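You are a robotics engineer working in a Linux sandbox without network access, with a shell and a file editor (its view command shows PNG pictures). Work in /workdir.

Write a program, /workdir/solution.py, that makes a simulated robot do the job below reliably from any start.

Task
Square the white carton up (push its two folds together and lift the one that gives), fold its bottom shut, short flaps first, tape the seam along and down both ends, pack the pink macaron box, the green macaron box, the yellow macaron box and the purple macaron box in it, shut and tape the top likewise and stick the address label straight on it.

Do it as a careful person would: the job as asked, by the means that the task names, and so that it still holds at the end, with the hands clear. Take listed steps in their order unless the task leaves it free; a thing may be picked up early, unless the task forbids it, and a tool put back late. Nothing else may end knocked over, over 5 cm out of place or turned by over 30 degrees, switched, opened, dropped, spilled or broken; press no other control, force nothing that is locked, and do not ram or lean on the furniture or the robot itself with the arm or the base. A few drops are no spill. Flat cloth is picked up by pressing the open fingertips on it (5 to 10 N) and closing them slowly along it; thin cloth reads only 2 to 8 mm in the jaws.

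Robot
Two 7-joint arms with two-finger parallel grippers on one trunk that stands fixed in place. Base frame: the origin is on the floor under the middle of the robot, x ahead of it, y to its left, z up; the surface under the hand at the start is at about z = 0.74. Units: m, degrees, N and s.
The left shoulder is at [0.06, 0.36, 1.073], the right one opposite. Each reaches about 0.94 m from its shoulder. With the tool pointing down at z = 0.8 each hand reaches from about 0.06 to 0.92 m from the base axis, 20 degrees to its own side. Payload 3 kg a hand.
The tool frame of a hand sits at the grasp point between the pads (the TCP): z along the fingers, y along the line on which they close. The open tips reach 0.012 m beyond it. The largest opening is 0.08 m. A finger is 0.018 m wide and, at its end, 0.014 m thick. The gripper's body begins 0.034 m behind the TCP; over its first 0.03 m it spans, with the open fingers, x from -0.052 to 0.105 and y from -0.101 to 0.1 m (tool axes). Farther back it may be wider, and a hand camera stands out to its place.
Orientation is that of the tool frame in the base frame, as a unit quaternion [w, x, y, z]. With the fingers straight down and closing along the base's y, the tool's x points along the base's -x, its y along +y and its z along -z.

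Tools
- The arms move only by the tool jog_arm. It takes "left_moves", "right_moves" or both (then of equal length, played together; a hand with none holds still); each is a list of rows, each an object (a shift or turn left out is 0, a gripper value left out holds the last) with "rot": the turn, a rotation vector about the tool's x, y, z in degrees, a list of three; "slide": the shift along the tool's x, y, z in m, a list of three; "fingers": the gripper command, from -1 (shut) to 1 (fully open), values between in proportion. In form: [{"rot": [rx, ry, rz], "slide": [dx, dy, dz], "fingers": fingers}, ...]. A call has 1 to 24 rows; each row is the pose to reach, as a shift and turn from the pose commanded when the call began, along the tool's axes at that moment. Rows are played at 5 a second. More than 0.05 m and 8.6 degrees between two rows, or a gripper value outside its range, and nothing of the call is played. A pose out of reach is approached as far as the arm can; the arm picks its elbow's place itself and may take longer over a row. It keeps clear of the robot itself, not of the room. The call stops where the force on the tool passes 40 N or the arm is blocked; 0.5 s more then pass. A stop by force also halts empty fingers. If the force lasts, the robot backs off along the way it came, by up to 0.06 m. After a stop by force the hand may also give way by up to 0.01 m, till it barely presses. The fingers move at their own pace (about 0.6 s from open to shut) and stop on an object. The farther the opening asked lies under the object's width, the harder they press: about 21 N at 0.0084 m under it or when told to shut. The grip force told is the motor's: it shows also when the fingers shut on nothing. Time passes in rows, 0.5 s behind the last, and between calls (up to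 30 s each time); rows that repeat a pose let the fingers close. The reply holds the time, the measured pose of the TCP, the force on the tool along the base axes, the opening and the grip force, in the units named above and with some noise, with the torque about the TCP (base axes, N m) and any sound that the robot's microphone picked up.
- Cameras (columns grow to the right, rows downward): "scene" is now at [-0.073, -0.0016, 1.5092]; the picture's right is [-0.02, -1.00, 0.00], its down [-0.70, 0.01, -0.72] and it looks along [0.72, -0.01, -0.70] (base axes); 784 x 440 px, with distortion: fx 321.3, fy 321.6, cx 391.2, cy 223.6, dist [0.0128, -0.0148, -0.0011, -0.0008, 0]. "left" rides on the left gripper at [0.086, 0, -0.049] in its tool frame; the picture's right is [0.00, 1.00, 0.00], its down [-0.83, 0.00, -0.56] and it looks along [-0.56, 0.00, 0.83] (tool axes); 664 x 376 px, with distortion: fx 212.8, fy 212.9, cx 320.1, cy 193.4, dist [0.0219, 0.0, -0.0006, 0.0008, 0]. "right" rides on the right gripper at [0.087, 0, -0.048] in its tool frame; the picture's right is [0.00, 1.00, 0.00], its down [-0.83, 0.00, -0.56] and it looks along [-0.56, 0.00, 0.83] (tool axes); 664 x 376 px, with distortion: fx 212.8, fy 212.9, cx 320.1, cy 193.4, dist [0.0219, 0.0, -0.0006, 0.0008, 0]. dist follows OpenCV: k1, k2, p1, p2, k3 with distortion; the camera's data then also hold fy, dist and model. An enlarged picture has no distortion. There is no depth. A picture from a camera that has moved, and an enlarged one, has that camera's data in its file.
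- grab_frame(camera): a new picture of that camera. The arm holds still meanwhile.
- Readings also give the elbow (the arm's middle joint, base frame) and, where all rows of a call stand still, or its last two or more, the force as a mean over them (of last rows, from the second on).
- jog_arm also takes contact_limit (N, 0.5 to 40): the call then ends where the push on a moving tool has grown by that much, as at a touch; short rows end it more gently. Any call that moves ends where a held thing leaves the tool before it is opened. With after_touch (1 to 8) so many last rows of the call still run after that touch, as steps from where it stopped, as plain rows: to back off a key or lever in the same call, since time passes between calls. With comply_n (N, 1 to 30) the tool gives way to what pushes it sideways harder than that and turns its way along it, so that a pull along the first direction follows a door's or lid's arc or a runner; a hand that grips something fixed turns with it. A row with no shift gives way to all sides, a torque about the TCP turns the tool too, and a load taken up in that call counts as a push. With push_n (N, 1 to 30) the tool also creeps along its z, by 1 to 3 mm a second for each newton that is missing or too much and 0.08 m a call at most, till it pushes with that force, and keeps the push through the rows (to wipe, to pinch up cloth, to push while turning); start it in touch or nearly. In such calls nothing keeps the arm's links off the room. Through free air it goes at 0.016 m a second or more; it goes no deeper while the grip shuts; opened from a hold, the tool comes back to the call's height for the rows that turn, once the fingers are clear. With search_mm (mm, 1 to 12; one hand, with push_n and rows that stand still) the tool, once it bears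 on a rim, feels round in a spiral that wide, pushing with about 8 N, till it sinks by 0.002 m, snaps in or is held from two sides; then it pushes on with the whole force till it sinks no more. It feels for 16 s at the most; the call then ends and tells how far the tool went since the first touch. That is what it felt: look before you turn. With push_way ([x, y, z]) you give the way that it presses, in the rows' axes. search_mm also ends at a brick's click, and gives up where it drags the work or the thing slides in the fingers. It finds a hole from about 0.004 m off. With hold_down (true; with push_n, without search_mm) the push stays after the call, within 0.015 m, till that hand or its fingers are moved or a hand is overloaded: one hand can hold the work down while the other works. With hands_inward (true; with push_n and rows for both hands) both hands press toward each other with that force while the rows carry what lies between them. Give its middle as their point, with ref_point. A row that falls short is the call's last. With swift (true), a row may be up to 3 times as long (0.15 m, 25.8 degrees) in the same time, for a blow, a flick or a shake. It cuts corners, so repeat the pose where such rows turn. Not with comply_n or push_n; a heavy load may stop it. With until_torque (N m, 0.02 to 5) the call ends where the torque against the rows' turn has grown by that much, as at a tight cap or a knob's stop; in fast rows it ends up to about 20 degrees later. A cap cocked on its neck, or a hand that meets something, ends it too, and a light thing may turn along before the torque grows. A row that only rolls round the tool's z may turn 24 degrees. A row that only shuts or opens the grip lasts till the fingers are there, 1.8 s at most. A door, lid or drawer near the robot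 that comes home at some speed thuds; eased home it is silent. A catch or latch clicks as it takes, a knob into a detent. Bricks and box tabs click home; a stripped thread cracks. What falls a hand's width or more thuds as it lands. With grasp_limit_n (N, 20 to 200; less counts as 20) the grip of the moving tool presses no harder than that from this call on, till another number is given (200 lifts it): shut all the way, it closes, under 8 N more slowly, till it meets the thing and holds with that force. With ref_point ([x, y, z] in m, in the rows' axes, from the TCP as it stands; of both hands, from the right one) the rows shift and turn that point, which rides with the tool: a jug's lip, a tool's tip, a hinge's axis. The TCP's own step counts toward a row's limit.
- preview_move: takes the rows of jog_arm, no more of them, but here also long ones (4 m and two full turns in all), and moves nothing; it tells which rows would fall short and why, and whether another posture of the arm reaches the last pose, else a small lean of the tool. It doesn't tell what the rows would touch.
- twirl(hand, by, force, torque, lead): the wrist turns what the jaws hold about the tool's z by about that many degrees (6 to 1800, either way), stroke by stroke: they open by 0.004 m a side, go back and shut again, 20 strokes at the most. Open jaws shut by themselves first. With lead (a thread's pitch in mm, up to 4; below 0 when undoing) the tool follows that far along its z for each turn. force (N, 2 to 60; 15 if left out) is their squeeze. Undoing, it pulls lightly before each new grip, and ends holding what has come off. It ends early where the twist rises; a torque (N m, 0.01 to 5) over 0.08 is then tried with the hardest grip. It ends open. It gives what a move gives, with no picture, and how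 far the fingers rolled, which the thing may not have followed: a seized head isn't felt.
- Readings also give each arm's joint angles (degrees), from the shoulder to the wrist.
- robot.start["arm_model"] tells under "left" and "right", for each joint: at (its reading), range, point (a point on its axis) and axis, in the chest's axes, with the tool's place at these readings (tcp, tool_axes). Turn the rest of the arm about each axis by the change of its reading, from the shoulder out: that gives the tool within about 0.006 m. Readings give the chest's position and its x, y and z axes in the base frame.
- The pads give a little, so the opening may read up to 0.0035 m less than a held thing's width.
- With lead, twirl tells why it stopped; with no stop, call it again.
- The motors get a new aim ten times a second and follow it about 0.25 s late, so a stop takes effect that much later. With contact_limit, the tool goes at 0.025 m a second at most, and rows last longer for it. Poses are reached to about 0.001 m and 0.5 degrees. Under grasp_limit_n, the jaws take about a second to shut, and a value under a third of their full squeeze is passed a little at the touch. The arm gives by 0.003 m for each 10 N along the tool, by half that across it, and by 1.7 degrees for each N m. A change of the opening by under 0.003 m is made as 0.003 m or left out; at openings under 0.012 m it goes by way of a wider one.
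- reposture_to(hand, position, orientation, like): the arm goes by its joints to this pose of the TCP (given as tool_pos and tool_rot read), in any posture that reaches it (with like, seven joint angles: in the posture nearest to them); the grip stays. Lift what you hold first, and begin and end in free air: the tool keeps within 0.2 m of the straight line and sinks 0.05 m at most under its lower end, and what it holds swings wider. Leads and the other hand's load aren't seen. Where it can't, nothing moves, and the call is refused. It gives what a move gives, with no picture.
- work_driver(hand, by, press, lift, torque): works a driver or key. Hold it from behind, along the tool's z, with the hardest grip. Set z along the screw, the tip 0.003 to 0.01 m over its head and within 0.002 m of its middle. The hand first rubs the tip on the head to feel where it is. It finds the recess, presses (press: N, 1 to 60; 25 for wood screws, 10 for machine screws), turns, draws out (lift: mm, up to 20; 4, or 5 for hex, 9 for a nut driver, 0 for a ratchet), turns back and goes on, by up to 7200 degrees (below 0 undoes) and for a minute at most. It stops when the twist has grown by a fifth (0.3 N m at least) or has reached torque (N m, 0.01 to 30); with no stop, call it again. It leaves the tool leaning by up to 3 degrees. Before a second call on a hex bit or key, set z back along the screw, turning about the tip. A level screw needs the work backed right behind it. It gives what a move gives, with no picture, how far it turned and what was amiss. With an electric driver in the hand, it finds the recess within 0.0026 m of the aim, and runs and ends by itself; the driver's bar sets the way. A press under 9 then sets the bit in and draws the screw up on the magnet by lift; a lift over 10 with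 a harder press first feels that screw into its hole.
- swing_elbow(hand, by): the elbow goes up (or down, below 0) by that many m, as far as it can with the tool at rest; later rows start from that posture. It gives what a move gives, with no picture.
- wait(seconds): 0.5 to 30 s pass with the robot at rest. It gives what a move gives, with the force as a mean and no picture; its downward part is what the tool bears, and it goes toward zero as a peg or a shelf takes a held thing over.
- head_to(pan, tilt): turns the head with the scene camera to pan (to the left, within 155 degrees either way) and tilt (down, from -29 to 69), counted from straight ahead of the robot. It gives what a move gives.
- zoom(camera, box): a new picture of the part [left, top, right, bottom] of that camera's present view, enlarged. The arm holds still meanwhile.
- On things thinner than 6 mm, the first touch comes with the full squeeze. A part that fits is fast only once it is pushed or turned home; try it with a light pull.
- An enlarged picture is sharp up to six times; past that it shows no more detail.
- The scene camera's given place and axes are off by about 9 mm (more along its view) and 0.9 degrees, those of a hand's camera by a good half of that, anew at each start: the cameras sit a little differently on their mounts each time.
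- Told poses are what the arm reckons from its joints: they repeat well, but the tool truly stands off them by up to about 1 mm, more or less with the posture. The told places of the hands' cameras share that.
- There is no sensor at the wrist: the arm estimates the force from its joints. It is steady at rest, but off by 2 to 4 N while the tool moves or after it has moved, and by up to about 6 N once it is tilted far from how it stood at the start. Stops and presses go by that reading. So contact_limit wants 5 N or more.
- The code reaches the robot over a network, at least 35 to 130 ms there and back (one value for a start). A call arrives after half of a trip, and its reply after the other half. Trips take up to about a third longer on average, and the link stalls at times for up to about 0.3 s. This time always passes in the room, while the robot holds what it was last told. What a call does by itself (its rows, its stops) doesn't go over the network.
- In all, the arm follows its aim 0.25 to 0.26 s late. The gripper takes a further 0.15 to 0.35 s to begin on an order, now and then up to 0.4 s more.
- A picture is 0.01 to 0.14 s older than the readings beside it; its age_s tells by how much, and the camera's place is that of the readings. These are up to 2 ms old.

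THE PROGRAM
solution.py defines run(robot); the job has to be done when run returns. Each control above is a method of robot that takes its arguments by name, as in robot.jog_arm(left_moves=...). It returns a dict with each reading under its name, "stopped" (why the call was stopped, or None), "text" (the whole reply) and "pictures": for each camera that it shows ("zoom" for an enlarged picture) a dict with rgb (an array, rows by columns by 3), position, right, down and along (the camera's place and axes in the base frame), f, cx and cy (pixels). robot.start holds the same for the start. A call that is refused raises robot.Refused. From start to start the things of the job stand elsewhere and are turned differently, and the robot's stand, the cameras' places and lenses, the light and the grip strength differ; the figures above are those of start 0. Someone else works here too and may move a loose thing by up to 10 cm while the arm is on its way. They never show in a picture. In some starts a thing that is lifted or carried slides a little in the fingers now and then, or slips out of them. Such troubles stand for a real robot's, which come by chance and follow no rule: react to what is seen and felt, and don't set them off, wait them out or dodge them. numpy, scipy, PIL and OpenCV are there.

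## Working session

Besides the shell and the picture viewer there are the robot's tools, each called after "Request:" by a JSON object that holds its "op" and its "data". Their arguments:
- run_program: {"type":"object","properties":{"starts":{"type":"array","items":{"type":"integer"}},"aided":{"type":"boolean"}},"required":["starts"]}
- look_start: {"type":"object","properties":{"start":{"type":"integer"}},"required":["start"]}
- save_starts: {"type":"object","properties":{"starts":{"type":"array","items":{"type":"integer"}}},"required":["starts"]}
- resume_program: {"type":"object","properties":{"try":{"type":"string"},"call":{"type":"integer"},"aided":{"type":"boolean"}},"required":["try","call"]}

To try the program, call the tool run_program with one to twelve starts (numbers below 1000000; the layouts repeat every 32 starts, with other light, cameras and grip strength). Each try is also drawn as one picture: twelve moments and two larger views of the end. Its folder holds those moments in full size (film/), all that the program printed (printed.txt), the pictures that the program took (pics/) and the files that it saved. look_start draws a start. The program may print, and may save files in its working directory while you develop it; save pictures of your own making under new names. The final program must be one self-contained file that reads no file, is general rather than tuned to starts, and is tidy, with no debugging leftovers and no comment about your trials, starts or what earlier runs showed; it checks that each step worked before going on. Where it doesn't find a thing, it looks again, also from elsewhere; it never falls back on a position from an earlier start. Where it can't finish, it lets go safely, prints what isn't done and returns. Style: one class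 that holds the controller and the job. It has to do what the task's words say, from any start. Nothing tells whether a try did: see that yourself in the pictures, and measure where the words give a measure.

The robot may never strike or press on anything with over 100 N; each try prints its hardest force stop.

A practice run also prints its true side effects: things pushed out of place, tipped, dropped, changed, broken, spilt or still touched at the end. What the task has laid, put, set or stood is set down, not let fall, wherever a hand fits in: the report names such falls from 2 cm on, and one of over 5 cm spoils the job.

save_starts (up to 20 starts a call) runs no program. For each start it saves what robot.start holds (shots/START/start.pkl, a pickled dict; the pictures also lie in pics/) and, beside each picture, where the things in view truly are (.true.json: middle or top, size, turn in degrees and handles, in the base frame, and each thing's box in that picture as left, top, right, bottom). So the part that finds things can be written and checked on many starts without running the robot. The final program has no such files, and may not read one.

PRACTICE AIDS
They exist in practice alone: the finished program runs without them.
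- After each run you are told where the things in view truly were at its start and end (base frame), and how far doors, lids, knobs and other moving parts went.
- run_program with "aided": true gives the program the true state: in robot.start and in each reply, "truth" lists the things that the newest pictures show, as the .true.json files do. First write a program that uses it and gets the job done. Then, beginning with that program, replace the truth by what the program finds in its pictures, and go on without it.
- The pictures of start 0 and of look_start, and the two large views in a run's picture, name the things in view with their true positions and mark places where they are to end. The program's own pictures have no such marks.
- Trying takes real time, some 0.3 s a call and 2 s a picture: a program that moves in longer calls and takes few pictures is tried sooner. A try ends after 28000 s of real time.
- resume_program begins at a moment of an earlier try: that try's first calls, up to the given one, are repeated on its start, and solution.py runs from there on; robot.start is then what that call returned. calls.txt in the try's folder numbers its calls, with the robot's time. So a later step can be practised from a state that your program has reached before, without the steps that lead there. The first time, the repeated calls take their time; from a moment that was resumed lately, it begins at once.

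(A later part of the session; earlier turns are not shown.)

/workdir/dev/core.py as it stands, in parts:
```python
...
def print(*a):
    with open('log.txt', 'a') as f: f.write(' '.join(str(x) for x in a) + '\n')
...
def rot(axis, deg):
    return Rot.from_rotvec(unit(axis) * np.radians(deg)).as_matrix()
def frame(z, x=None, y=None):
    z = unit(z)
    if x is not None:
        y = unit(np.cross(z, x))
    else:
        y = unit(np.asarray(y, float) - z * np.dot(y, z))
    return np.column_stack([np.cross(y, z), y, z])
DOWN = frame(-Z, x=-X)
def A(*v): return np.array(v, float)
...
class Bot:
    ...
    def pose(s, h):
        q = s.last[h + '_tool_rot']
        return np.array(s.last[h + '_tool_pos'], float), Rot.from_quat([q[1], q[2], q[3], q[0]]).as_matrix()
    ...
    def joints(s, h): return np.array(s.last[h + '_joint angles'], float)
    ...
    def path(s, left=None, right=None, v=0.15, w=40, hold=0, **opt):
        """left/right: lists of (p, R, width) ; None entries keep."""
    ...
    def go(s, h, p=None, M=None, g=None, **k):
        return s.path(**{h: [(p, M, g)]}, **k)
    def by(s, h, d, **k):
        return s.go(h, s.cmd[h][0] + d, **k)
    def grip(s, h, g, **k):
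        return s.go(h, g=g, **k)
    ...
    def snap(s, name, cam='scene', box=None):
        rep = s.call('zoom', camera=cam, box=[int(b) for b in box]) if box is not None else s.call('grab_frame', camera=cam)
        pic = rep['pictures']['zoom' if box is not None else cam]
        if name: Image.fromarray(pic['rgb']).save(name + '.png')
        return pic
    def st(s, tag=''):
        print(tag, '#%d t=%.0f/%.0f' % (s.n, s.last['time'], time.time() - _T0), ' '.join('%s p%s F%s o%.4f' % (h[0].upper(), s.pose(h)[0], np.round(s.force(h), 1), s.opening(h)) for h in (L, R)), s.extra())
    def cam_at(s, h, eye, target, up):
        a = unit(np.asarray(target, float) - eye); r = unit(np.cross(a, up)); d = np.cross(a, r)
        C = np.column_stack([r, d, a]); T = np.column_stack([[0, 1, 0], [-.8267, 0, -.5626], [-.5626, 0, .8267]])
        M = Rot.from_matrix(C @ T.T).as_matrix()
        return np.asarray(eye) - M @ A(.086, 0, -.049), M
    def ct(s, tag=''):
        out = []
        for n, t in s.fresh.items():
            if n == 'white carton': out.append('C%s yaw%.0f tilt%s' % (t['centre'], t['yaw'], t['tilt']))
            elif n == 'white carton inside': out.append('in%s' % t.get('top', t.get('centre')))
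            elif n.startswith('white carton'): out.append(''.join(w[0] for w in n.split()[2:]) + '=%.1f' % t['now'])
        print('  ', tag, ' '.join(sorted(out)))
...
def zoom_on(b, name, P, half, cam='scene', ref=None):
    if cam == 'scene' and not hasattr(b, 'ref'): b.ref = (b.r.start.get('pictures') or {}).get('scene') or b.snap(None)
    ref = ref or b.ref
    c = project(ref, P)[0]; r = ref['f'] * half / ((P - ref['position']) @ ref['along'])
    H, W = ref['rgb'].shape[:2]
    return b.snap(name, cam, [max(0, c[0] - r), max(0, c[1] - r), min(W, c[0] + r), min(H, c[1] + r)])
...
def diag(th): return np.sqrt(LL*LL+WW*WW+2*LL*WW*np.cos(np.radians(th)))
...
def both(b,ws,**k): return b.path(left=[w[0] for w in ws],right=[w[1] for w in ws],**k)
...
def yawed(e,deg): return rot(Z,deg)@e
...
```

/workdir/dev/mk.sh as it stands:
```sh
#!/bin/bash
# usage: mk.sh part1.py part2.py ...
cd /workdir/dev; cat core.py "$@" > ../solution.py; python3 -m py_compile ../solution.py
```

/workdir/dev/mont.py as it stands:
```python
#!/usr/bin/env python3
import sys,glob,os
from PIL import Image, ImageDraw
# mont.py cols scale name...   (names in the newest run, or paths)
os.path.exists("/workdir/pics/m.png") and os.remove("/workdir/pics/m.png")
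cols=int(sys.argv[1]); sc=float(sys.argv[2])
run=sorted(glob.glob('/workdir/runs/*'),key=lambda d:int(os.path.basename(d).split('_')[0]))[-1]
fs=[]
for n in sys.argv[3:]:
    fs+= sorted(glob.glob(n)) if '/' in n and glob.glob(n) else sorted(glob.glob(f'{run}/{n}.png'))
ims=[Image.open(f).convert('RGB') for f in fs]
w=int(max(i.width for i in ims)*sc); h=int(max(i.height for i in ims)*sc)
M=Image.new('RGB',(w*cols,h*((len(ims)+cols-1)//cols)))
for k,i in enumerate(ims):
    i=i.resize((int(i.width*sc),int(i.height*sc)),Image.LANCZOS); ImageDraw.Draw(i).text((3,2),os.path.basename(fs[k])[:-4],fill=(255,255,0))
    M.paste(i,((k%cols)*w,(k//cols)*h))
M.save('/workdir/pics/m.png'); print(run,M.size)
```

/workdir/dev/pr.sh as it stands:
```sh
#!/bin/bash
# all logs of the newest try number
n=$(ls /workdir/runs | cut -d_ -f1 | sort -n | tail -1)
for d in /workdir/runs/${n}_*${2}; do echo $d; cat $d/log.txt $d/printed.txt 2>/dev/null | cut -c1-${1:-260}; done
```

View /workdir/pics/m.png

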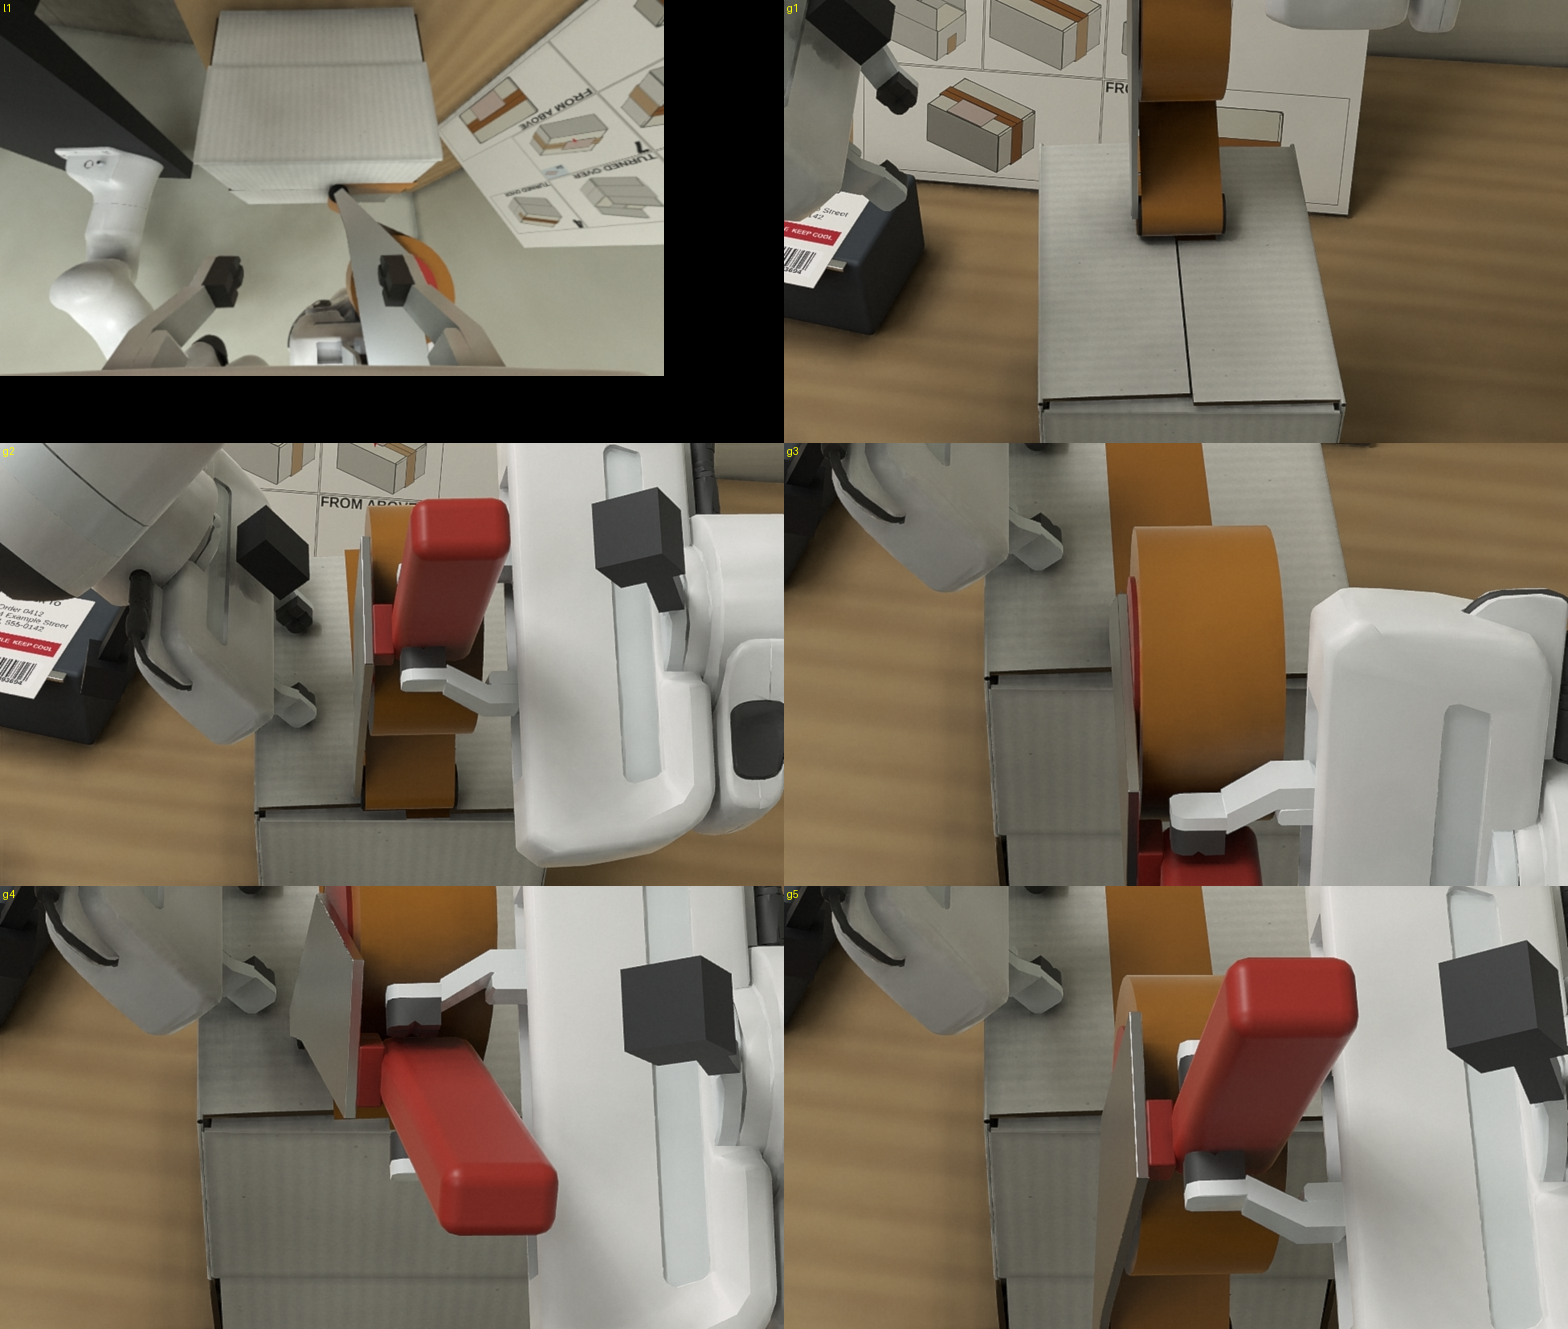

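```bash
cd /workdir/dev; grep -n "" ../runs/020_start76/calls.txt | sed -n 86,94p; cat > e15.py <<'E'
def run(robot):
    b = Bot(robot); b.ct()
    c,e=A(.563,.0436,0),yawed(X,8); n=np.cross(Z,e); top=.9333
    kM=np.diag([-1.,1,-1]); kp=A(-.1815,.034,-.001)
    def gun(s,z,gam,lat=0):
        G=rot(n,gam)@np.column_stack([-Z,e,-n]); return c+e*s+n*lat+Z*z+G@kp,G@kM
    if b.pose(R)[0][2]<1.1: b.path(right=[(A(.57,-.25,1.1),DOWN),gun(.03,1.0,0,-.15),gun(.03,top+.01,0)])
    b.cmd[L]=(b.cmd[L][0]-Z*.0035,b.cmd[L][1])
    r0=.0127; W=-.1185
    b.path(right=[gun(-.09,top+r0-.002,-12),gun(W+.003,top+r0-.0015,-18)],v=.04); b.st('top4'); b.ct()
    rr=r0+.001
    b.path(right=[gun(W-rr*np.sin(np.radians(a)),top-.002+rr*np.cos(np.radians(a)),-18-a*.41) for a in (22,45,67,90)],v=.03,w=20); b.st('corner'); b.ct(); print(b.joints(R))
    rr=r0-.003
    b.path(right=[gun(W-rr,top-.008,-55)],v=.03); b.st('down0'); b.ct()
    b.path(right=[gun(W-rr,top-.025,-55)],v=.03); b.st('down1'); b.ct()
    b.path(right=[gun(W-rr,top-.052,-55)],v=.03); b.st('down2'); b.ct()
    for g in (-48,-42,-36):
        b.path(right=[gun(W-rr-max(0,g+44)*.0004,top-.052,g)],w=10); b.st('cut%d'%g); b.ct(); print(b.last['right_torque'])
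    for k in (1,2,3):
        b.path(right=[gun(W-rr-.003-.01*k,top-.052,-36)],v=.03); b.st('off%d'%k); b.ct()
    b.path(right=[gun(W-rr-.07,top-.02,-30)],v=.05); b.st('off'); b.ct()
    b.path(right=[gun(W-.05,top+.1,0),gun(0,top+.1,0,-.25)],v=.15); b.st('away'); b.ct()
    b.by(L,Z*.08); b.ct()
    zoom_on(b,'g4',c+e*W+Z*top,.1); b.snap('all')
    b.go(L,*b.cam_at(L,c+e*.2+n*.12+Z*1.08,c+e*.118+Z*.9,-Z+n*2),v=.2); b.st('look'); b.snap('far',L)
E
python3 dry.py e15.py ; ./mk.sh e15.py
```

```text
86:86 151.9 s grab_frame
87:87 152.0 s zoom
88:88 153.8 s jog_arm
89:89 155.1 s jog_arm
90:90 158.7 s jog_arm
91:91 162.6 s jog_arm
92:92 162.7 s zoom
93:93 167.5 s jog_arm
94:94 169.3 s jog_arm
top4 #4
corner #6
[ 15.8 -19.   18.8 162.2 114.4  79.8 -19.9]
down0 #7
down1 #8
down2 #9
cut-48 #10
[0, 0, 0]
cut-42 #11
[0, 0, 0]
cut-36 #12
[0, 0, 0]
off1 #13
off2 #14
off3 #15
off #16
away #17
look #19
sim time 39
```

Request:
{"op": "resume_program", "data": {"try": "020_start76", "call": 90, "aided": true}}

```text
start 76: the program ran to its end; ended at 188 s after 20 calls; force stops 0; side effects: pc gun is still touched; picture: runs/021_start76/film.png
truly, at the start (base frame, m): white carton middle [0.64, 0.111, 0.742], turned -92.0 degrees; pink macaron box middle [0.496, 0.338, 0.762], turned 35.0 degrees; white carton inside top [0.59, 0.113, 0.823], turned -92.0 degrees; green macaron box middle [0.671, 0.5, 0.762], turned 156.0 degrees; yellow macaron box middle [0.539, -0.418, 0.762], turned -178.0 degrees; purple macaron box middle [0.86, -0.393, 0.762], turned -66.0 degrees; address label middle [0.703, 0.334, 0.815], turned -100.0 degrees; white carton right bottom flap middle [0.54, -0.08, 0.745], turned to -0.0 degrees (shut 90.0, open 0.0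); white carton back bottom flap middle [0.538, -0.045, 0.751], turned to 0.0 degrees (shut 90.0, open 0.0); white carton back wall middle [0.634, -0.048, 0.751], turned to 178.0 degrees (shut 90.0, open 0.0); red tape gun middle [0.608, -0.247, 0.769], turned -2.0 degrees; white carton back top flap middle [0.73, -0.052, 0.751], turned to 0.0 degrees (shut 90.0, open 0.0); white carton front bottom flap middle [0.543, 0.115, 0.742], turned to 0.0 degrees (shut 90.0, open 0.0); label feeder middle [0.729, 0.329, 0.777], turned -100.0 degrees; white carton left bottom flap middle [0.549, 0.15, 0.748], turned to 0.0 degrees (shut 90.0, open 0.0); white carton left wall middle [0.641, 0.146, 0.748], turned to 2.0 degrees (shut 90.0, open 0.0)
truly, at the end (base frame, m): white carton middle [0.554, 0.125, 0.876], turned -172.0 degrees; pink macaron box middle [0.496, 0.338, 0.762], turned 35.0 degrees; white carton inside top [0.566, 0.044, 0.926], turned -172.0 degrees; green macaron box middle [0.671, 0.5, 0.762], turned 156.0 degrees; yellow macaron box middle [0.539, -0.418, 0.762], turned -178.0 degrees; purple macaron box middle [0.86, -0.393, 0.762], turned -66.0 degrees; address label middle [0.703, 0.334, 0.815], turned -100.0 degrees; red tape gun middle [0.648, -0.198, 1.17], turned 172.0 degrees; white carton left bottom flap middle [0.638, 0.056, 0.928], turned to 89.7 degrees (shut 90.0, open 0.0); white carton left wall middle [0.679, 0.061, 0.876], turned to 87.6 degrees (shut 90.0, open 0.0); white carton front bottom flap middle [0.56, 0.085, 0.932], turned to 89.5 degrees (shut 90.0, open 0.0); white carton back bottom flap middle [0.566, 0.003, 0.932], turned to 89.5 degrees (shut 90.0, open 0.0); white carton left top flap middle [0.679, 0.061, 0.784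], turned to 0.0 degrees (shut 90.0, open 0.0); white carton back wall middle [0.572, -0.037, 0.876], turned to 92.4 degrees (shut 90.0, open 0.0); white carton right bottom flap middle [0.488, 0.031, 0.928], turned to 89.7 degrees (shut 90.0, open 0.0); leaflet middle [0.949, 0.128, 0.873], turned -91.0 degrees
truly, parts that move: white carton right bottom flap turns from 90 (shut) to 0 (open) degrees: -0 at the start, -0 to 89.7 on the way, 89.7 at the end; white carton back bottom flap turns from 90 (shut) to 0 (open) degrees: 0 at the start, 0 to 89.6 on the way, 89.5 at the end; white carton back wall turns from 90 (shut) to 0 (open) degrees: 178 at the start, 92.4 to 178 on the way, 92.4 at the end; white carton back top flap turns from 90 (shut) to 0 (open) degrees: 0 at the start, 0 to 1.3 on the way, 1.3 at the end; white carton front bottom flap turns from 90 (shut) to 0 (open) degrees: 0 at the start, 0 to 89.5 on the way, 89.5 at the end; white carton left bottom flap turns from 90 (shut) to 0 (open) degrees: 0 at the start, 0 to 89.7 on the way, 89.7 at the end; white carton left wall turns from 90 (shut) to 0 (open) degrees: 2 at the start, 2 to 87.6 on the way, 87.6 at the end; white carton right wall turns from 90 (shut) to 0 (open) degrees: 87.6 at the start, 87.6 to 87.6 on the way, 87.6 at the end
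```

```bash
cd /workdir/dev; ./pr.sh 220 | grep -v '^    C'; ./mont.py 2 1 g4 all far
```

```text
/workdir/runs/021_start76
top4 #1 t=162/42 L p[0.5546 0.1027 0.949 ] F[ 0.4  0.1 11.2] o0.0696 R p[0.4256 0.0252 1.1286] F[ 2.  -2.1 12.2] o0.0220 heard: rip, rip
corner #3 t=168/61 L p[0.5547 0.1027 0.949 ] F[-2.1 -0.1 13.7] o0.0696 R p[0.3031 0.0087 1.0612] F[ 1.  -2.8 -3.6] o0.0220 
[-22.9 -33.2  57.8 164.1 124.1  97.8 -11.1]
down0 #4 t=169/64 L p[0.5547 0.1027 0.949 ] F[-2.1  0.5 13.6] o0.0696 R p[0.3065 0.0095 1.0543] F[-0.2 -1.1 -2.6] o0.0220 
down1 #5 t=170/68 L p[0.5547 0.1027 0.949 ] F[-1.4  0.3 13.1] o0.0696 R p[0.3067 0.0091 1.0376] F[-1.2 -1.3 -2.7] o0.0220 
down2 #6 t=172/73 L p[0.5548 0.1027 0.949 ] F[-2.1  0.5 13.4] o0.0696 R p[0.3061 0.009  1.0116] F[ 0.  -3.  -2.3] o0.0220 
cut-48 #7 t=173/77 L p[0.5548 0.1027 0.949 ] F[-1.6  0.3 13.4] o0.0696 R p[0.3236 0.0112 1.0255] F[-1.3 -4.1 -3.8] o0.0220 
[-0.24, 0.59, 0.03]
cut-42 #8 t=174/80 L p[0.5548 0.1027 0.949 ] F[-0.9  0.9 13.8] o0.0696 R p[0.3385 0.0134 1.0365] F[-4.5 -2.5 -2. ] o0.0220 heard: snap
[-0.01, 0.28, -0.03]
cut-36 #9 t=175/84 L p[0.5548 0.1027 0.949 ] F[-0.7  0.3 13.5] o0.0696 R p[0.3532 0.0152 1.0457] F[-1.1 -2.5 -3.2] o0.0220 
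[-0.07, 0.45, 0.03]
off1 #10 t=176/87 L p[0.5548 0.1028 0.949 ] F[-0.6  0.3 13.5] o0.0696 R p[0.3435 0.0137 1.046 ] F[ 1.7 -1.4 -3.1] o0.0220 
off2 #11 t=177/91 L p[0.5548 0.1028 0.949 ] F[-1.1  0.6 13.8] o0.0696 R p[0.3337 0.0127 1.0454] F[ 0.1 -2.3 -2.3] o0.0220 
off3 #12 t=178/93 L p[0.5548 0.1028 0.949 ] F[-1.   0.9 13.8] o0.0696 R p[0.3239 0.0115 1.0459] F[ 1.4 -1.8 -3.1] o0.0220 
off #13 t=180/98 L p[0.5548 0.1028 0.949 ] F[-1.2  1.7 14. ] o0.0696 R p[0.305  0.0089 1.0856] F[ 1.6 -2.8 -3.3] o0.0220 
away #14 t=184/110 L p[0.5549 0.1027 0.949 ] F[-1.   1.4 13.8] o0.0696 R p[ 0.6317 -0.1986  1.2101] F[-1.2 -0.7 -4.2] o0.0220 
look #19 t=188/123 L p[0.727  0.1044 1.0335] F[2.  0.5 0.1] o0.0696 R p[ 0.6317 -0.1982  1.2098] F[-0.1 -2.6 -2.4] o0.0220 
/workdir/runs/021_start76 (1568, 886)
```

View /workdir/pics/m.png

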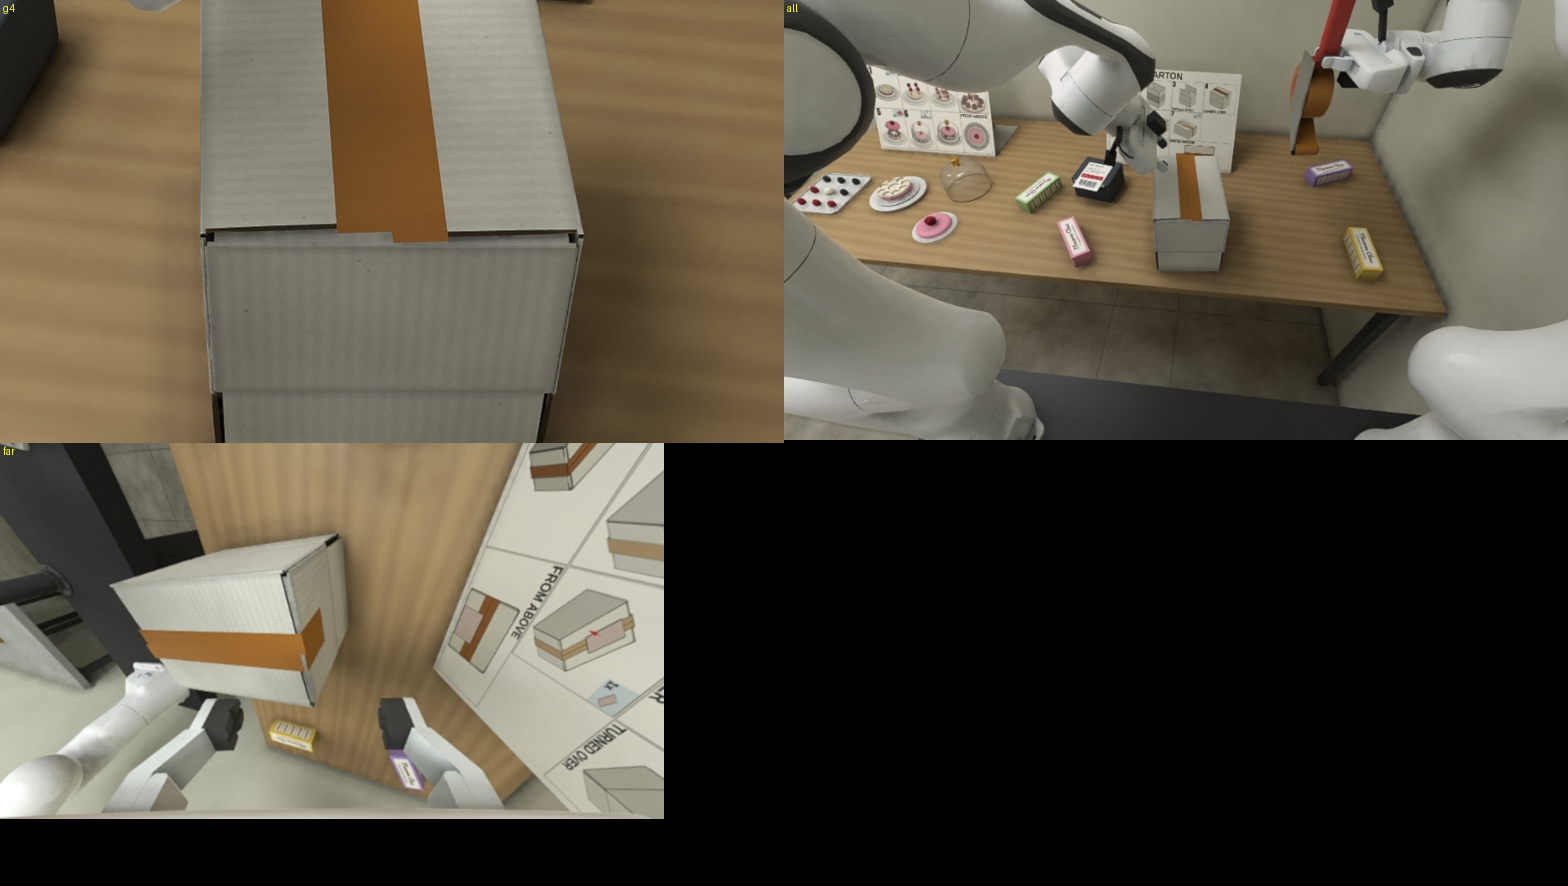

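```bash
cd /workdir/dev
cat > e16.py <<'E'
def run(robot):
    b = Bot(robot); b.ct()
    c,e=A(.563,.0436,0),yawed(X,8); n=np.cross(Z,e); top=.9333
    kM=np.diag([-1.,1,-1]); kp=A(-.1815,.034,-.001)
    def gun(s,z,gam,lat=0):
        G=rot(n,gam)@np.column_stack([-Z,e,-n]); return c+e*s+n*lat+Z*z+G@kp,G@kM
    r0=.0127; W=-.1185
    if b.pose(R)[0][0]>.4: b.path(right=[(A(.57,-.25,1.1),DOWN),gun(.03,1.0,0,-.15),gun(.03,top+.01,0),gun(W-r0,top,-55)])
    for d in (-.002,.002,.005,.008):
        b.path(right=[gun(W-r0+d,top-.012,-55)],v=.03); b.st('in%.3f'%d); print(b.last['right_torque'], b.pose(R)[0]-b.cmd[R][0], np.degrees(Rot.from_matrix(b.pose(R)[1]@b.cmd[R][1].T).as_rotvec()))
    rr=r0-.008
    b.path(right=[gun(W-rr,top-.03,-55)],v=.03); b.st('down1'); print(b.last['right_torque'])
    b.path(right=[gun(W-rr,top-.06,-55)],v=.03); b.st('down2'); print(b.last['right_torque'])
    for g in (-48,-42,-36):
        b.path(right=[gun(W-rr-max(0,g+48)*.0004,top-.06,g)],w=10); b.st('cut%d'%g); print(b.last['right_torque'])
    b.path(right=[gun(W-.04,top-.06,-40),gun(W-.05,top+.04,-20)],v=.08); b.st('off'); b.ct()
    T={'yaw':-2,'centre':[.608,-.247,.769]}; G0=rot(Z,T['yaw']); gc=np.array(T['centre']); u,v,w=G0.T
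    p=gc-u*.04-v*.0165; p[2]=.768; M=frame(-w,x=-u)
    b.path(right=[gun(-.05,top+.08,0,-.1),(p+Z*.3,M),(p+Z*.02,)],v=.2); b.st('away'); 
    b.go(R,p-Z*.001,v=.04); b.st('down'); b.grip(R,.05,hold=2); b.by(R,Z*.2,v=.2)
    b.by(L,Z*.08+n*.1); b.ct()
    zoom_on(b,'g4',c+e*W+Z*top,.1); print(b.fresh.get('red tape gun'))
    def side(z,roll,tilt,gap,c=c):
        out=[]
        for o in (n,-n):
            t=np.radians(tilt); up=rot(n,roll)@-Z
            M=frame(-o*np.cos(t)-up*np.sin(t),x=up)
            out.append((c+Z*z+o*(.0835+gap+.009*abs(np.sin(t)))-M@A(0,0,.012),M,.08))
        return out
    both(b,[side(1.05,180,40,.08),side(1.05,170,0,.06),side(1.05,90,0,.06),side(1.05,0,-10,.04),side(.876,0,-10,.03)],v=.2); b.st('beside'); print(b.joints(L),b.joints(R))
    both(b,[side(.876,0,-10,-.004)],v=.04); b.st('squeeze'); b.ct()
    both(b,[side(.95,0,-10,-.004)],v=.1); b.st('lift'); b.ct()
    both(b,[side(.95,45,0,-.004),side(.95,90,0,-.004)],v=.1); b.st('90'); b.ct(); b.snap('t90')
    both(b,[side(.95,135,5,-.004),side(.95,180,20,-.004),side(.88,180,35,-.004)],v=.1); b.st('180'); b.ct()
    both(b,[side(.81,180,35,-.004)],v=.1); both(b,[side(.796,180,35,-.004)],v=.03); b.st('down'); b.ct()
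    both(b,[side(.797,180,35,.02),side(1.0,180,35,.04)],v=.15); b.st('free'); b.snap('up'); b.ct(); print(b.fresh.get('white carton inside'))
E
python3 dry.py e16.py ; ./mk.sh e16.py;  sed -n 90,95p ../runs/021_start76/calls.txt
```

```text
in-0.002 #3
[0, 0, 0] [-0.  0.  0.] [-0.  0.  0.]
in0.002 #4
[0, 0, 0] [-0.  0.  0.] [-0.  0.  0.]
in0.005 #5
[0, 0, 0] [-0.  0.  0.] [-0.  0.  0.]
in0.008 #6
[0, 0, 0] [-0.  0.  0.] [-0.  0.  0.]
down1 #7
[0, 0, 0]
down2 #8
[0, 0, 0]
cut-48 #9
[0, 0, 0]
cut-42 #10
[0, 0, 0]
cut-36 #11
[0, 0, 0]
off #12
away #14
down #15
{'name': 'red tape gun', 'centre': [0.608, -0.247, 0.769], 'size': [0.307, 0.125, 0.058], 'yaw': -2.0, 'tilt': 0, 'foot_top_z': [0.74, 0.798], 'handles': [[0.514, -0.261, 0.769]], 'box': [434, 185, 473, 264]}
beside #20
[  -0.1   25.6    1.1  133.2   94.5   77.  -158.5] [   3.2   35.6    6.8  115.3   83.7   77.5 -149.9]
squeeze #21
lift #22
90 #23
180 #24
down #26
free #27
{'name': 'white carton inside', 'top': [0.59, 0.113, 0.823], 'size': [0.218, 0.148], 'yaw': -92.0}
sim time 59
90 158.7 s jog_arm
91 161.6 s jog_arm
92 167.0 s jog_arm
93 167.7 s jog_arm
94 168.8 s jog_arm
95 169.9 s jog_arm
```

```bash
cd /workdir/dev; sed -i 's/side(1.05,180,40,.08),side(1.05,170,0,.06),side(1.05,90,0,.06),/side(1.05,40,-20,.08),/' e16.py; python3 dry.py e16.py | grep -A3 -B1 '!!\|beside'; ./mk.sh e16.py
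```

```text
{'name': 'red tape gun', 'centre': [0.608, -0.247, 0.769], 'size': [0.307, 0.125, 0.058], 'yaw': -2.0, 'tilt': 0, 'foot_top_z': [0.74, 0.798], 'handles': [[0.514, -0.261, 0.769]], 'box': [434, 185, 473, 264]}
beside #19
[  18.8   26.8  -18.2  133.4   99.    84.4 -157.8] [   1.6   35.7    8.5  115.3   83.    76.7 -149.8]
squeeze #20
lift #21
```

Request:
{"op": "resume_program", "data": {"try": "021_start76", "call": 93, "aided": true}}

```text
start 76: the program ran to its end; ended at 215 s after 28 calls; force stops 0; side effects: none; picture: runs/022_start76/film.png
truly, at the start (base frame, m): white carton middle [0.64, 0.111, 0.742], turned -92.0 degrees; pink macaron box middle [0.496, 0.338, 0.762], turned 35.0 degrees; white carton inside top [0.59, 0.113, 0.823], turned -92.0 degrees; green macaron box middle [0.671, 0.5, 0.762], turned 156.0 degrees; yellow macaron box middle [0.539, -0.418, 0.762], turned -178.0 degrees; purple macaron box middle [0.86, -0.393, 0.762], turned -66.0 degrees; address label middle [0.703, 0.334, 0.815], turned -100.0 degrees; white carton right bottom flap middle [0.54, -0.08, 0.745], turned to -0.0 degrees (shut 90.0, open 0.0); white carton back bottom flap middle [0.538, -0.045, 0.751], turned to 0.0 degrees (shut 90.0, open 0.0); white carton back wall middle [0.634, -0.048, 0.751], turned to 178.0 degrees (shut 90.0, open 0.0); red tape gun middle [0.608, -0.247, 0.769], turned -2.0 degrees; white carton back top flap middle [0.73, -0.052, 0.751], turned to 0.0 degrees (shut 90.0, open 0.0); white carton front bottom flap middle [0.543, 0.115, 0.742], turned to 0.0 degrees (shut 90.0, open 0.0); label feeder middle [0.729, 0.329, 0.777], turned -100.0 degrees; white carton left bottom flap middle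 [0.549, 0.15, 0.748], turned to 0.0 degrees (shut 90.0, open 0.0); white carton left wall middle [0.641, 0.146, 0.748], turned to 2.0 degrees (shut 90.0, open 0.0)
truly, at the end (base frame, m): white carton middle [0.549, 0.124, 0.797], turned 8.0 degrees; pink macaron box middle [0.496, 0.338, 0.762], turned 35.0 degrees; white carton inside top [0.56, 0.042, 0.749], turned 8.0 degrees; green macaron box middle [0.671, 0.5, 0.762], turned 156.0 degrees; yellow macaron box middle [0.539, -0.418, 0.762], turned -178.0 degrees; purple macaron box middle [0.86, -0.393, 0.762], turned -66.0 degrees; address label middle [0.703, 0.334, 0.815], turned -100.0 degrees; white carton front top flap middle [0.549, 0.124, 0.894], turned to 1.4 degrees (shut 90.0, open 0.0); white carton back top flap middle [0.577, -0.036, 0.895], turned to 0.9 degrees (shut 90.0, open 0.0); white carton left top flap middle [0.447, 0.028, 0.891], turned to -0.0 degrees (shut 90.0, open 0.0); white carton right top flap middle [0.679, 0.06, 0.891], turned to 0.1 degrees (shut 90.0, open 0.0); white carton back wall middle [0.578, -0.038, 0.799], turned to 92.4 degrees (shut 90.0, open 0.0); white carton left wall middle [0.447, 0.027, 0.798], turned to 87.6 degrees (shut 90.0, open 0.0); white carton right wall middle [0.679, 0.059, 0.798], turned to 87.6 degrees (shut 90.0, open 0.0); white carton front bottom flap middle [0.554, 0.083, 0.742], turned to 89.5 degrees (shut 90.0, open 0.0); white carton back bottom flap middle [0.572, 0.002, 0.743], turned to 89.4 degrees (shut 90.0, open 0.0)
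truly, parts that move: white carton right bottom flap turns from 90 (shut) to 0 (open) degrees: -0 at the start, -0 to 89.7 on the way, 89.7 at the end; white carton back bottom flap turns from 90 (shut) to 0 (open) degrees: 0 at the start, 0 to 89.6 on the way, 89.4 at the end; white carton back wall turns from 90 (shut) to 0 (open) degrees: 178 at the start, 92.4 to 178 on the way, 92.4 at the end; white carton back top flap turns from 90 (shut) to 0 (open) degrees: 0 at the start, 0 to 1.4 on the way, 0.9 at the end; white carton front bottom flap turns from 90 (shut) to 0 (open) degrees: 0 at the start, 0 to 89.5 on the way, 89.5 at the end; white carton left bottom flap turns from 90 (shut) to 0 (open) degrees: 0 at the start, 0 to 89.7 on the way, 89.7 at the end; white carton left wall turns from 90 (shut) to 0 (open) degrees: 2 at the start, 2 to 87.6 on the way, 87.6 at the end; white carton right wall turns from 90 (shut) to 0 (open) degrees: 87.6 at the start, 87.6 to 87.6 on the way, 87.6 at the end
```

```bash
cd /workdir/dev; ./pr.sh 220 ; ./mont.py 2 1 g4 t90 up
```

```text
/workdir/runs/022_start76
    C[0.555, 0.125, 0.876] yaw-172 tilt90 bbf=89.6 btf=1.4 bw=92.4 fbf=89.5 ftf=1.2 in[0.566, 0.044, 0.926] rbf=89.7 rtf=0.1 rw=87.6
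in-0.002 #1 t=169/41 L p[0.5547 0.1027 0.949 ] F[-2.3  0.2 13.7] o0.0696 R p[0.3031 0.008  1.0532] F[-0.4 -1.2 -2.5] o0.0220 
[-0.12, 0.11, 0.31] [ 0.0001 -0.0001 -0.0001] [ 0.0746 -0.3594 -0.0237]
in0.002 #2 t=169/43 L p[0.5548 0.1027 0.949 ] F[-1.8  0.3 13.5] o0.0696 R p[0.3058 0.0086 1.0532] F[-2.  -2.4 -0.9] o0.0220 heard: rip
[-0.36, 0.49, 0.39] [-0.0012 -0.     -0.0001] [ 0.0139  0.5089 -0.0192]
in0.005 #3 t=170/45 L p[0.5556 0.1028 0.9489] F[ 0.3  2.1 12.7] o0.0696 R p[0.3081 0.0092 1.0526] F[-4. -3. -3.] o0.0220 
[-0.18, 0.84, 0.4] [-0.0019  0.0002 -0.0007] [-0.0865  0.8361  0.0037]
in0.008 #4 t=171/47 L p[0.5563 0.1031 0.9489] F[ 3.2  1.4 12.6] o0.0693 R p[0.3114 0.0097 1.052 ] F[-7.1 -2.8 -3.6] o0.0220 
[-0.21, 0.95, 0.09] [-0.0015  0.0002 -0.0013] [-0.1869  1.1633  0.0266]
down1 #5 t=172/50 L p[0.5563 0.1032 0.9489] F[ 3.6  1.6 11.6] o0.0693 R p[0.3114 0.0093 1.035 ] F[-5.  -3.  -2.6] o0.0220 heard: rip
[-0.25, 1.0, 0.33]
down2 #6 t=174/54 L p[0.5563 0.1033 0.9489] F[ 2.   1.6 13.8] o0.0693 R p[0.3114 0.0094 1.0045] F[-5.5 -3.3 -0.8] o0.0220 heard: rip
[-0.31, 0.85, 0.27]
cut-48 #7 t=175/57 L p[0.5563 0.1033 0.9489] F[ 3.1  1.8 12.5] o0.0693 R p[0.3287 0.0113 1.0196] F[-5.7 -4.2 -3.4] o0.0220 
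[-0.19, 0.92, -0.16]
cut-42 #8 t=176/60 L p[0.5563 0.1033 0.9489] F[ 2.4  2.1 13.2] o0.0693 R p[0.3432 0.013  1.0305] F[-2.9 -2.6 -4.8] o0.0220 heard: snap
[-0.02, 0.66, 0.0]
cut-36 #9 t=177/64 L p[0.5566 0.1035 0.9489] F[ 3.7  2.6 12.7] o0.0693 R p[0.3561 0.0162 1.0405] F[-8.5 -3.3  1.7] o0.0220 
[-0.34, 0.7, -0.17]
off #10 t=180/72 L p[0.5564 0.1035 0.9489] F[ 2.9  2.7 12.6] o0.0693 R p[0.3664 0.0168 1.1554] F[ 1.5 -2.1 -4. ] o0.0220 
    C[0.556, 0.126, 0.876] yaw-171 tilt90 bbf=89.5 btf=0.8 bw=92.4 fbf=89.5 ftf=1.6 in[0.569, 0.046, 0.926] rbf=89.7 rtf=0.1 rw=87.6
away #12 t=187/93 L p[0.5558 0.103  0.9489] F[ 2.2  0.3 14.1] o0.0693 R p[ 0.5681 -0.2625  0.7897] F[-1.2  2.6 -3.3] o0.0220 
down #13 t=188/97 L p[0.5558 0.103  0.9489] F[ 2.2  0.7 13.9] o0.0693 R p[ 0.5679 -0.2634  0.7682] F[ 0.2  0.9 -3.1] o0.0220 
    C[0.555, 0.128, 0.876] yaw-171 tilt90 bbf=89.5 btf=1.1 bw=92.4 fbf=89.5 ftf=1.6 in[0.568, 0.047, 0.926] rbf=89.7 rtf=0.1 rw=87.6
{'name': 'red tape gun', 'centre': [0.609, -0.248, 0.769], 'size': [0.307, 0.125, 0.058], 'yaw': -2.0, 'tilt': 0, 'foot_top_z': [0.74, 0.798], 'handles': [[0.515, -0.262, 0.769]]}
beside #19 t=199/116 L p[0.5454 0.1693 0.8737] F[ 0.4 -0.7  3.8] o0.0795 R p[ 0.5809 -0.0833  0.879 ] F[ 0.1 -1.   1.4] o0.0800 
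[ -21.8   28.6   23.1  132.7   89.1   68.3 -159.3] [ -38.4   52.5   52.9  117.3   56.4   51.  -141.4]
squeeze #20 t=201/119 L p[0.5508 0.1393 0.8736] F[2.2 7.2 4.8] o0.0798 R p[ 0.5774 -0.0524  0.8788] F[ 0.9 -9.6  1.9] o0.0800 
    C[0.556, 0.125, 0.876] yaw-172 tilt90 bbf=89.5 btf=1.0 bw=92.4 fbf=89.5 ftf=1.1 in[0.568, 0.044, 0.926] rbf=89.7 rtf=0.1 rw=87.6
lift #21 t=202/122 L p[0.5504 0.1393 0.947 ] F[ 1.8  7.1 -0.8] o0.0795 R p[ 0.577  -0.0524  0.9527] F[ 0.2 -7.5  1.1] o0.0800 
    C[0.556, 0.125, 0.95] yaw-172 tilt90 bbf=89.5 btf=0.9 bw=92.4 fbf=89.5 ftf=1.0 in[0.568, 0.044, 0.999] rbf=89.7 rtf=0.1 rw=87.6
90 #22 t=205/128 L p[0.5503 0.1378 0.946 ] F[-1.4  5.8  8.1] o0.0800 R p[ 0.5778 -0.0517  0.9492] F[ 2.1 -8.5 -2.9] o0.0800 
    C[0.556, 0.124, 0.944] yaw47 tilt89 bbf=89.4 btf=0.9 bw=92.4 fbf=89.5 ftf=1.0 in[0.614, 0.048, 0.944] rbf=89.7 rtf=0.1 rw=87.6
180 #24 t=209/139 L p[0.5498 0.1399 0.8829] F[0.6 8.1 2.4] o0.0798 R p[ 0.5785 -0.0552  0.8877] F[ 2.6 -8.8 -0.9] o0.0800 
    C[0.55, 0.122, 0.865] yaw8 tilt86 bbf=89.4 btf=0.9 bw=92.4 fbf=89.5 ftf=4.9 in[0.563, 0.038, 0.821] lbf=89.7 ltf=-0.0 lw=87.6 rbf=89.7 rw=87.6
down #26 t=212/144 L p[0.55   0.1408 0.7988] F[0.1 7.1 5.3] o0.0795 R p[ 0.5784 -0.0546  0.8055] F[  0.5 -10.    5. ] o0.0800 
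    C[0.549, 0.124, 0.797] yaw8 tilt89 bbf=89.4 btf=0.9 bw=92.4 fbf=89.5 ftf=1.4 lbf=89.7 ltf=-0.0 lw=87.6 rbf=89.7 rtf=0.1 rw=87.6
free #27 t=215/148 L p[0.5437 0.18   1.0021] F[1.1 0.8 1. ] o0.0795 R p[ 0.5819 -0.0949  1.0078] F[-0.9  0.   0.3] o0.0800 
    C[0.549, 0.124, 0.797] yaw8 tilt89 bbf=89.4 btf=0.9 bw=92.4 fbf=89.5 ftf=1.4 ltf=-0.0 lw=87.6 rtf=0.1 rw=87.6
None
/workdir/runs/022_start76 (1568, 886)
```

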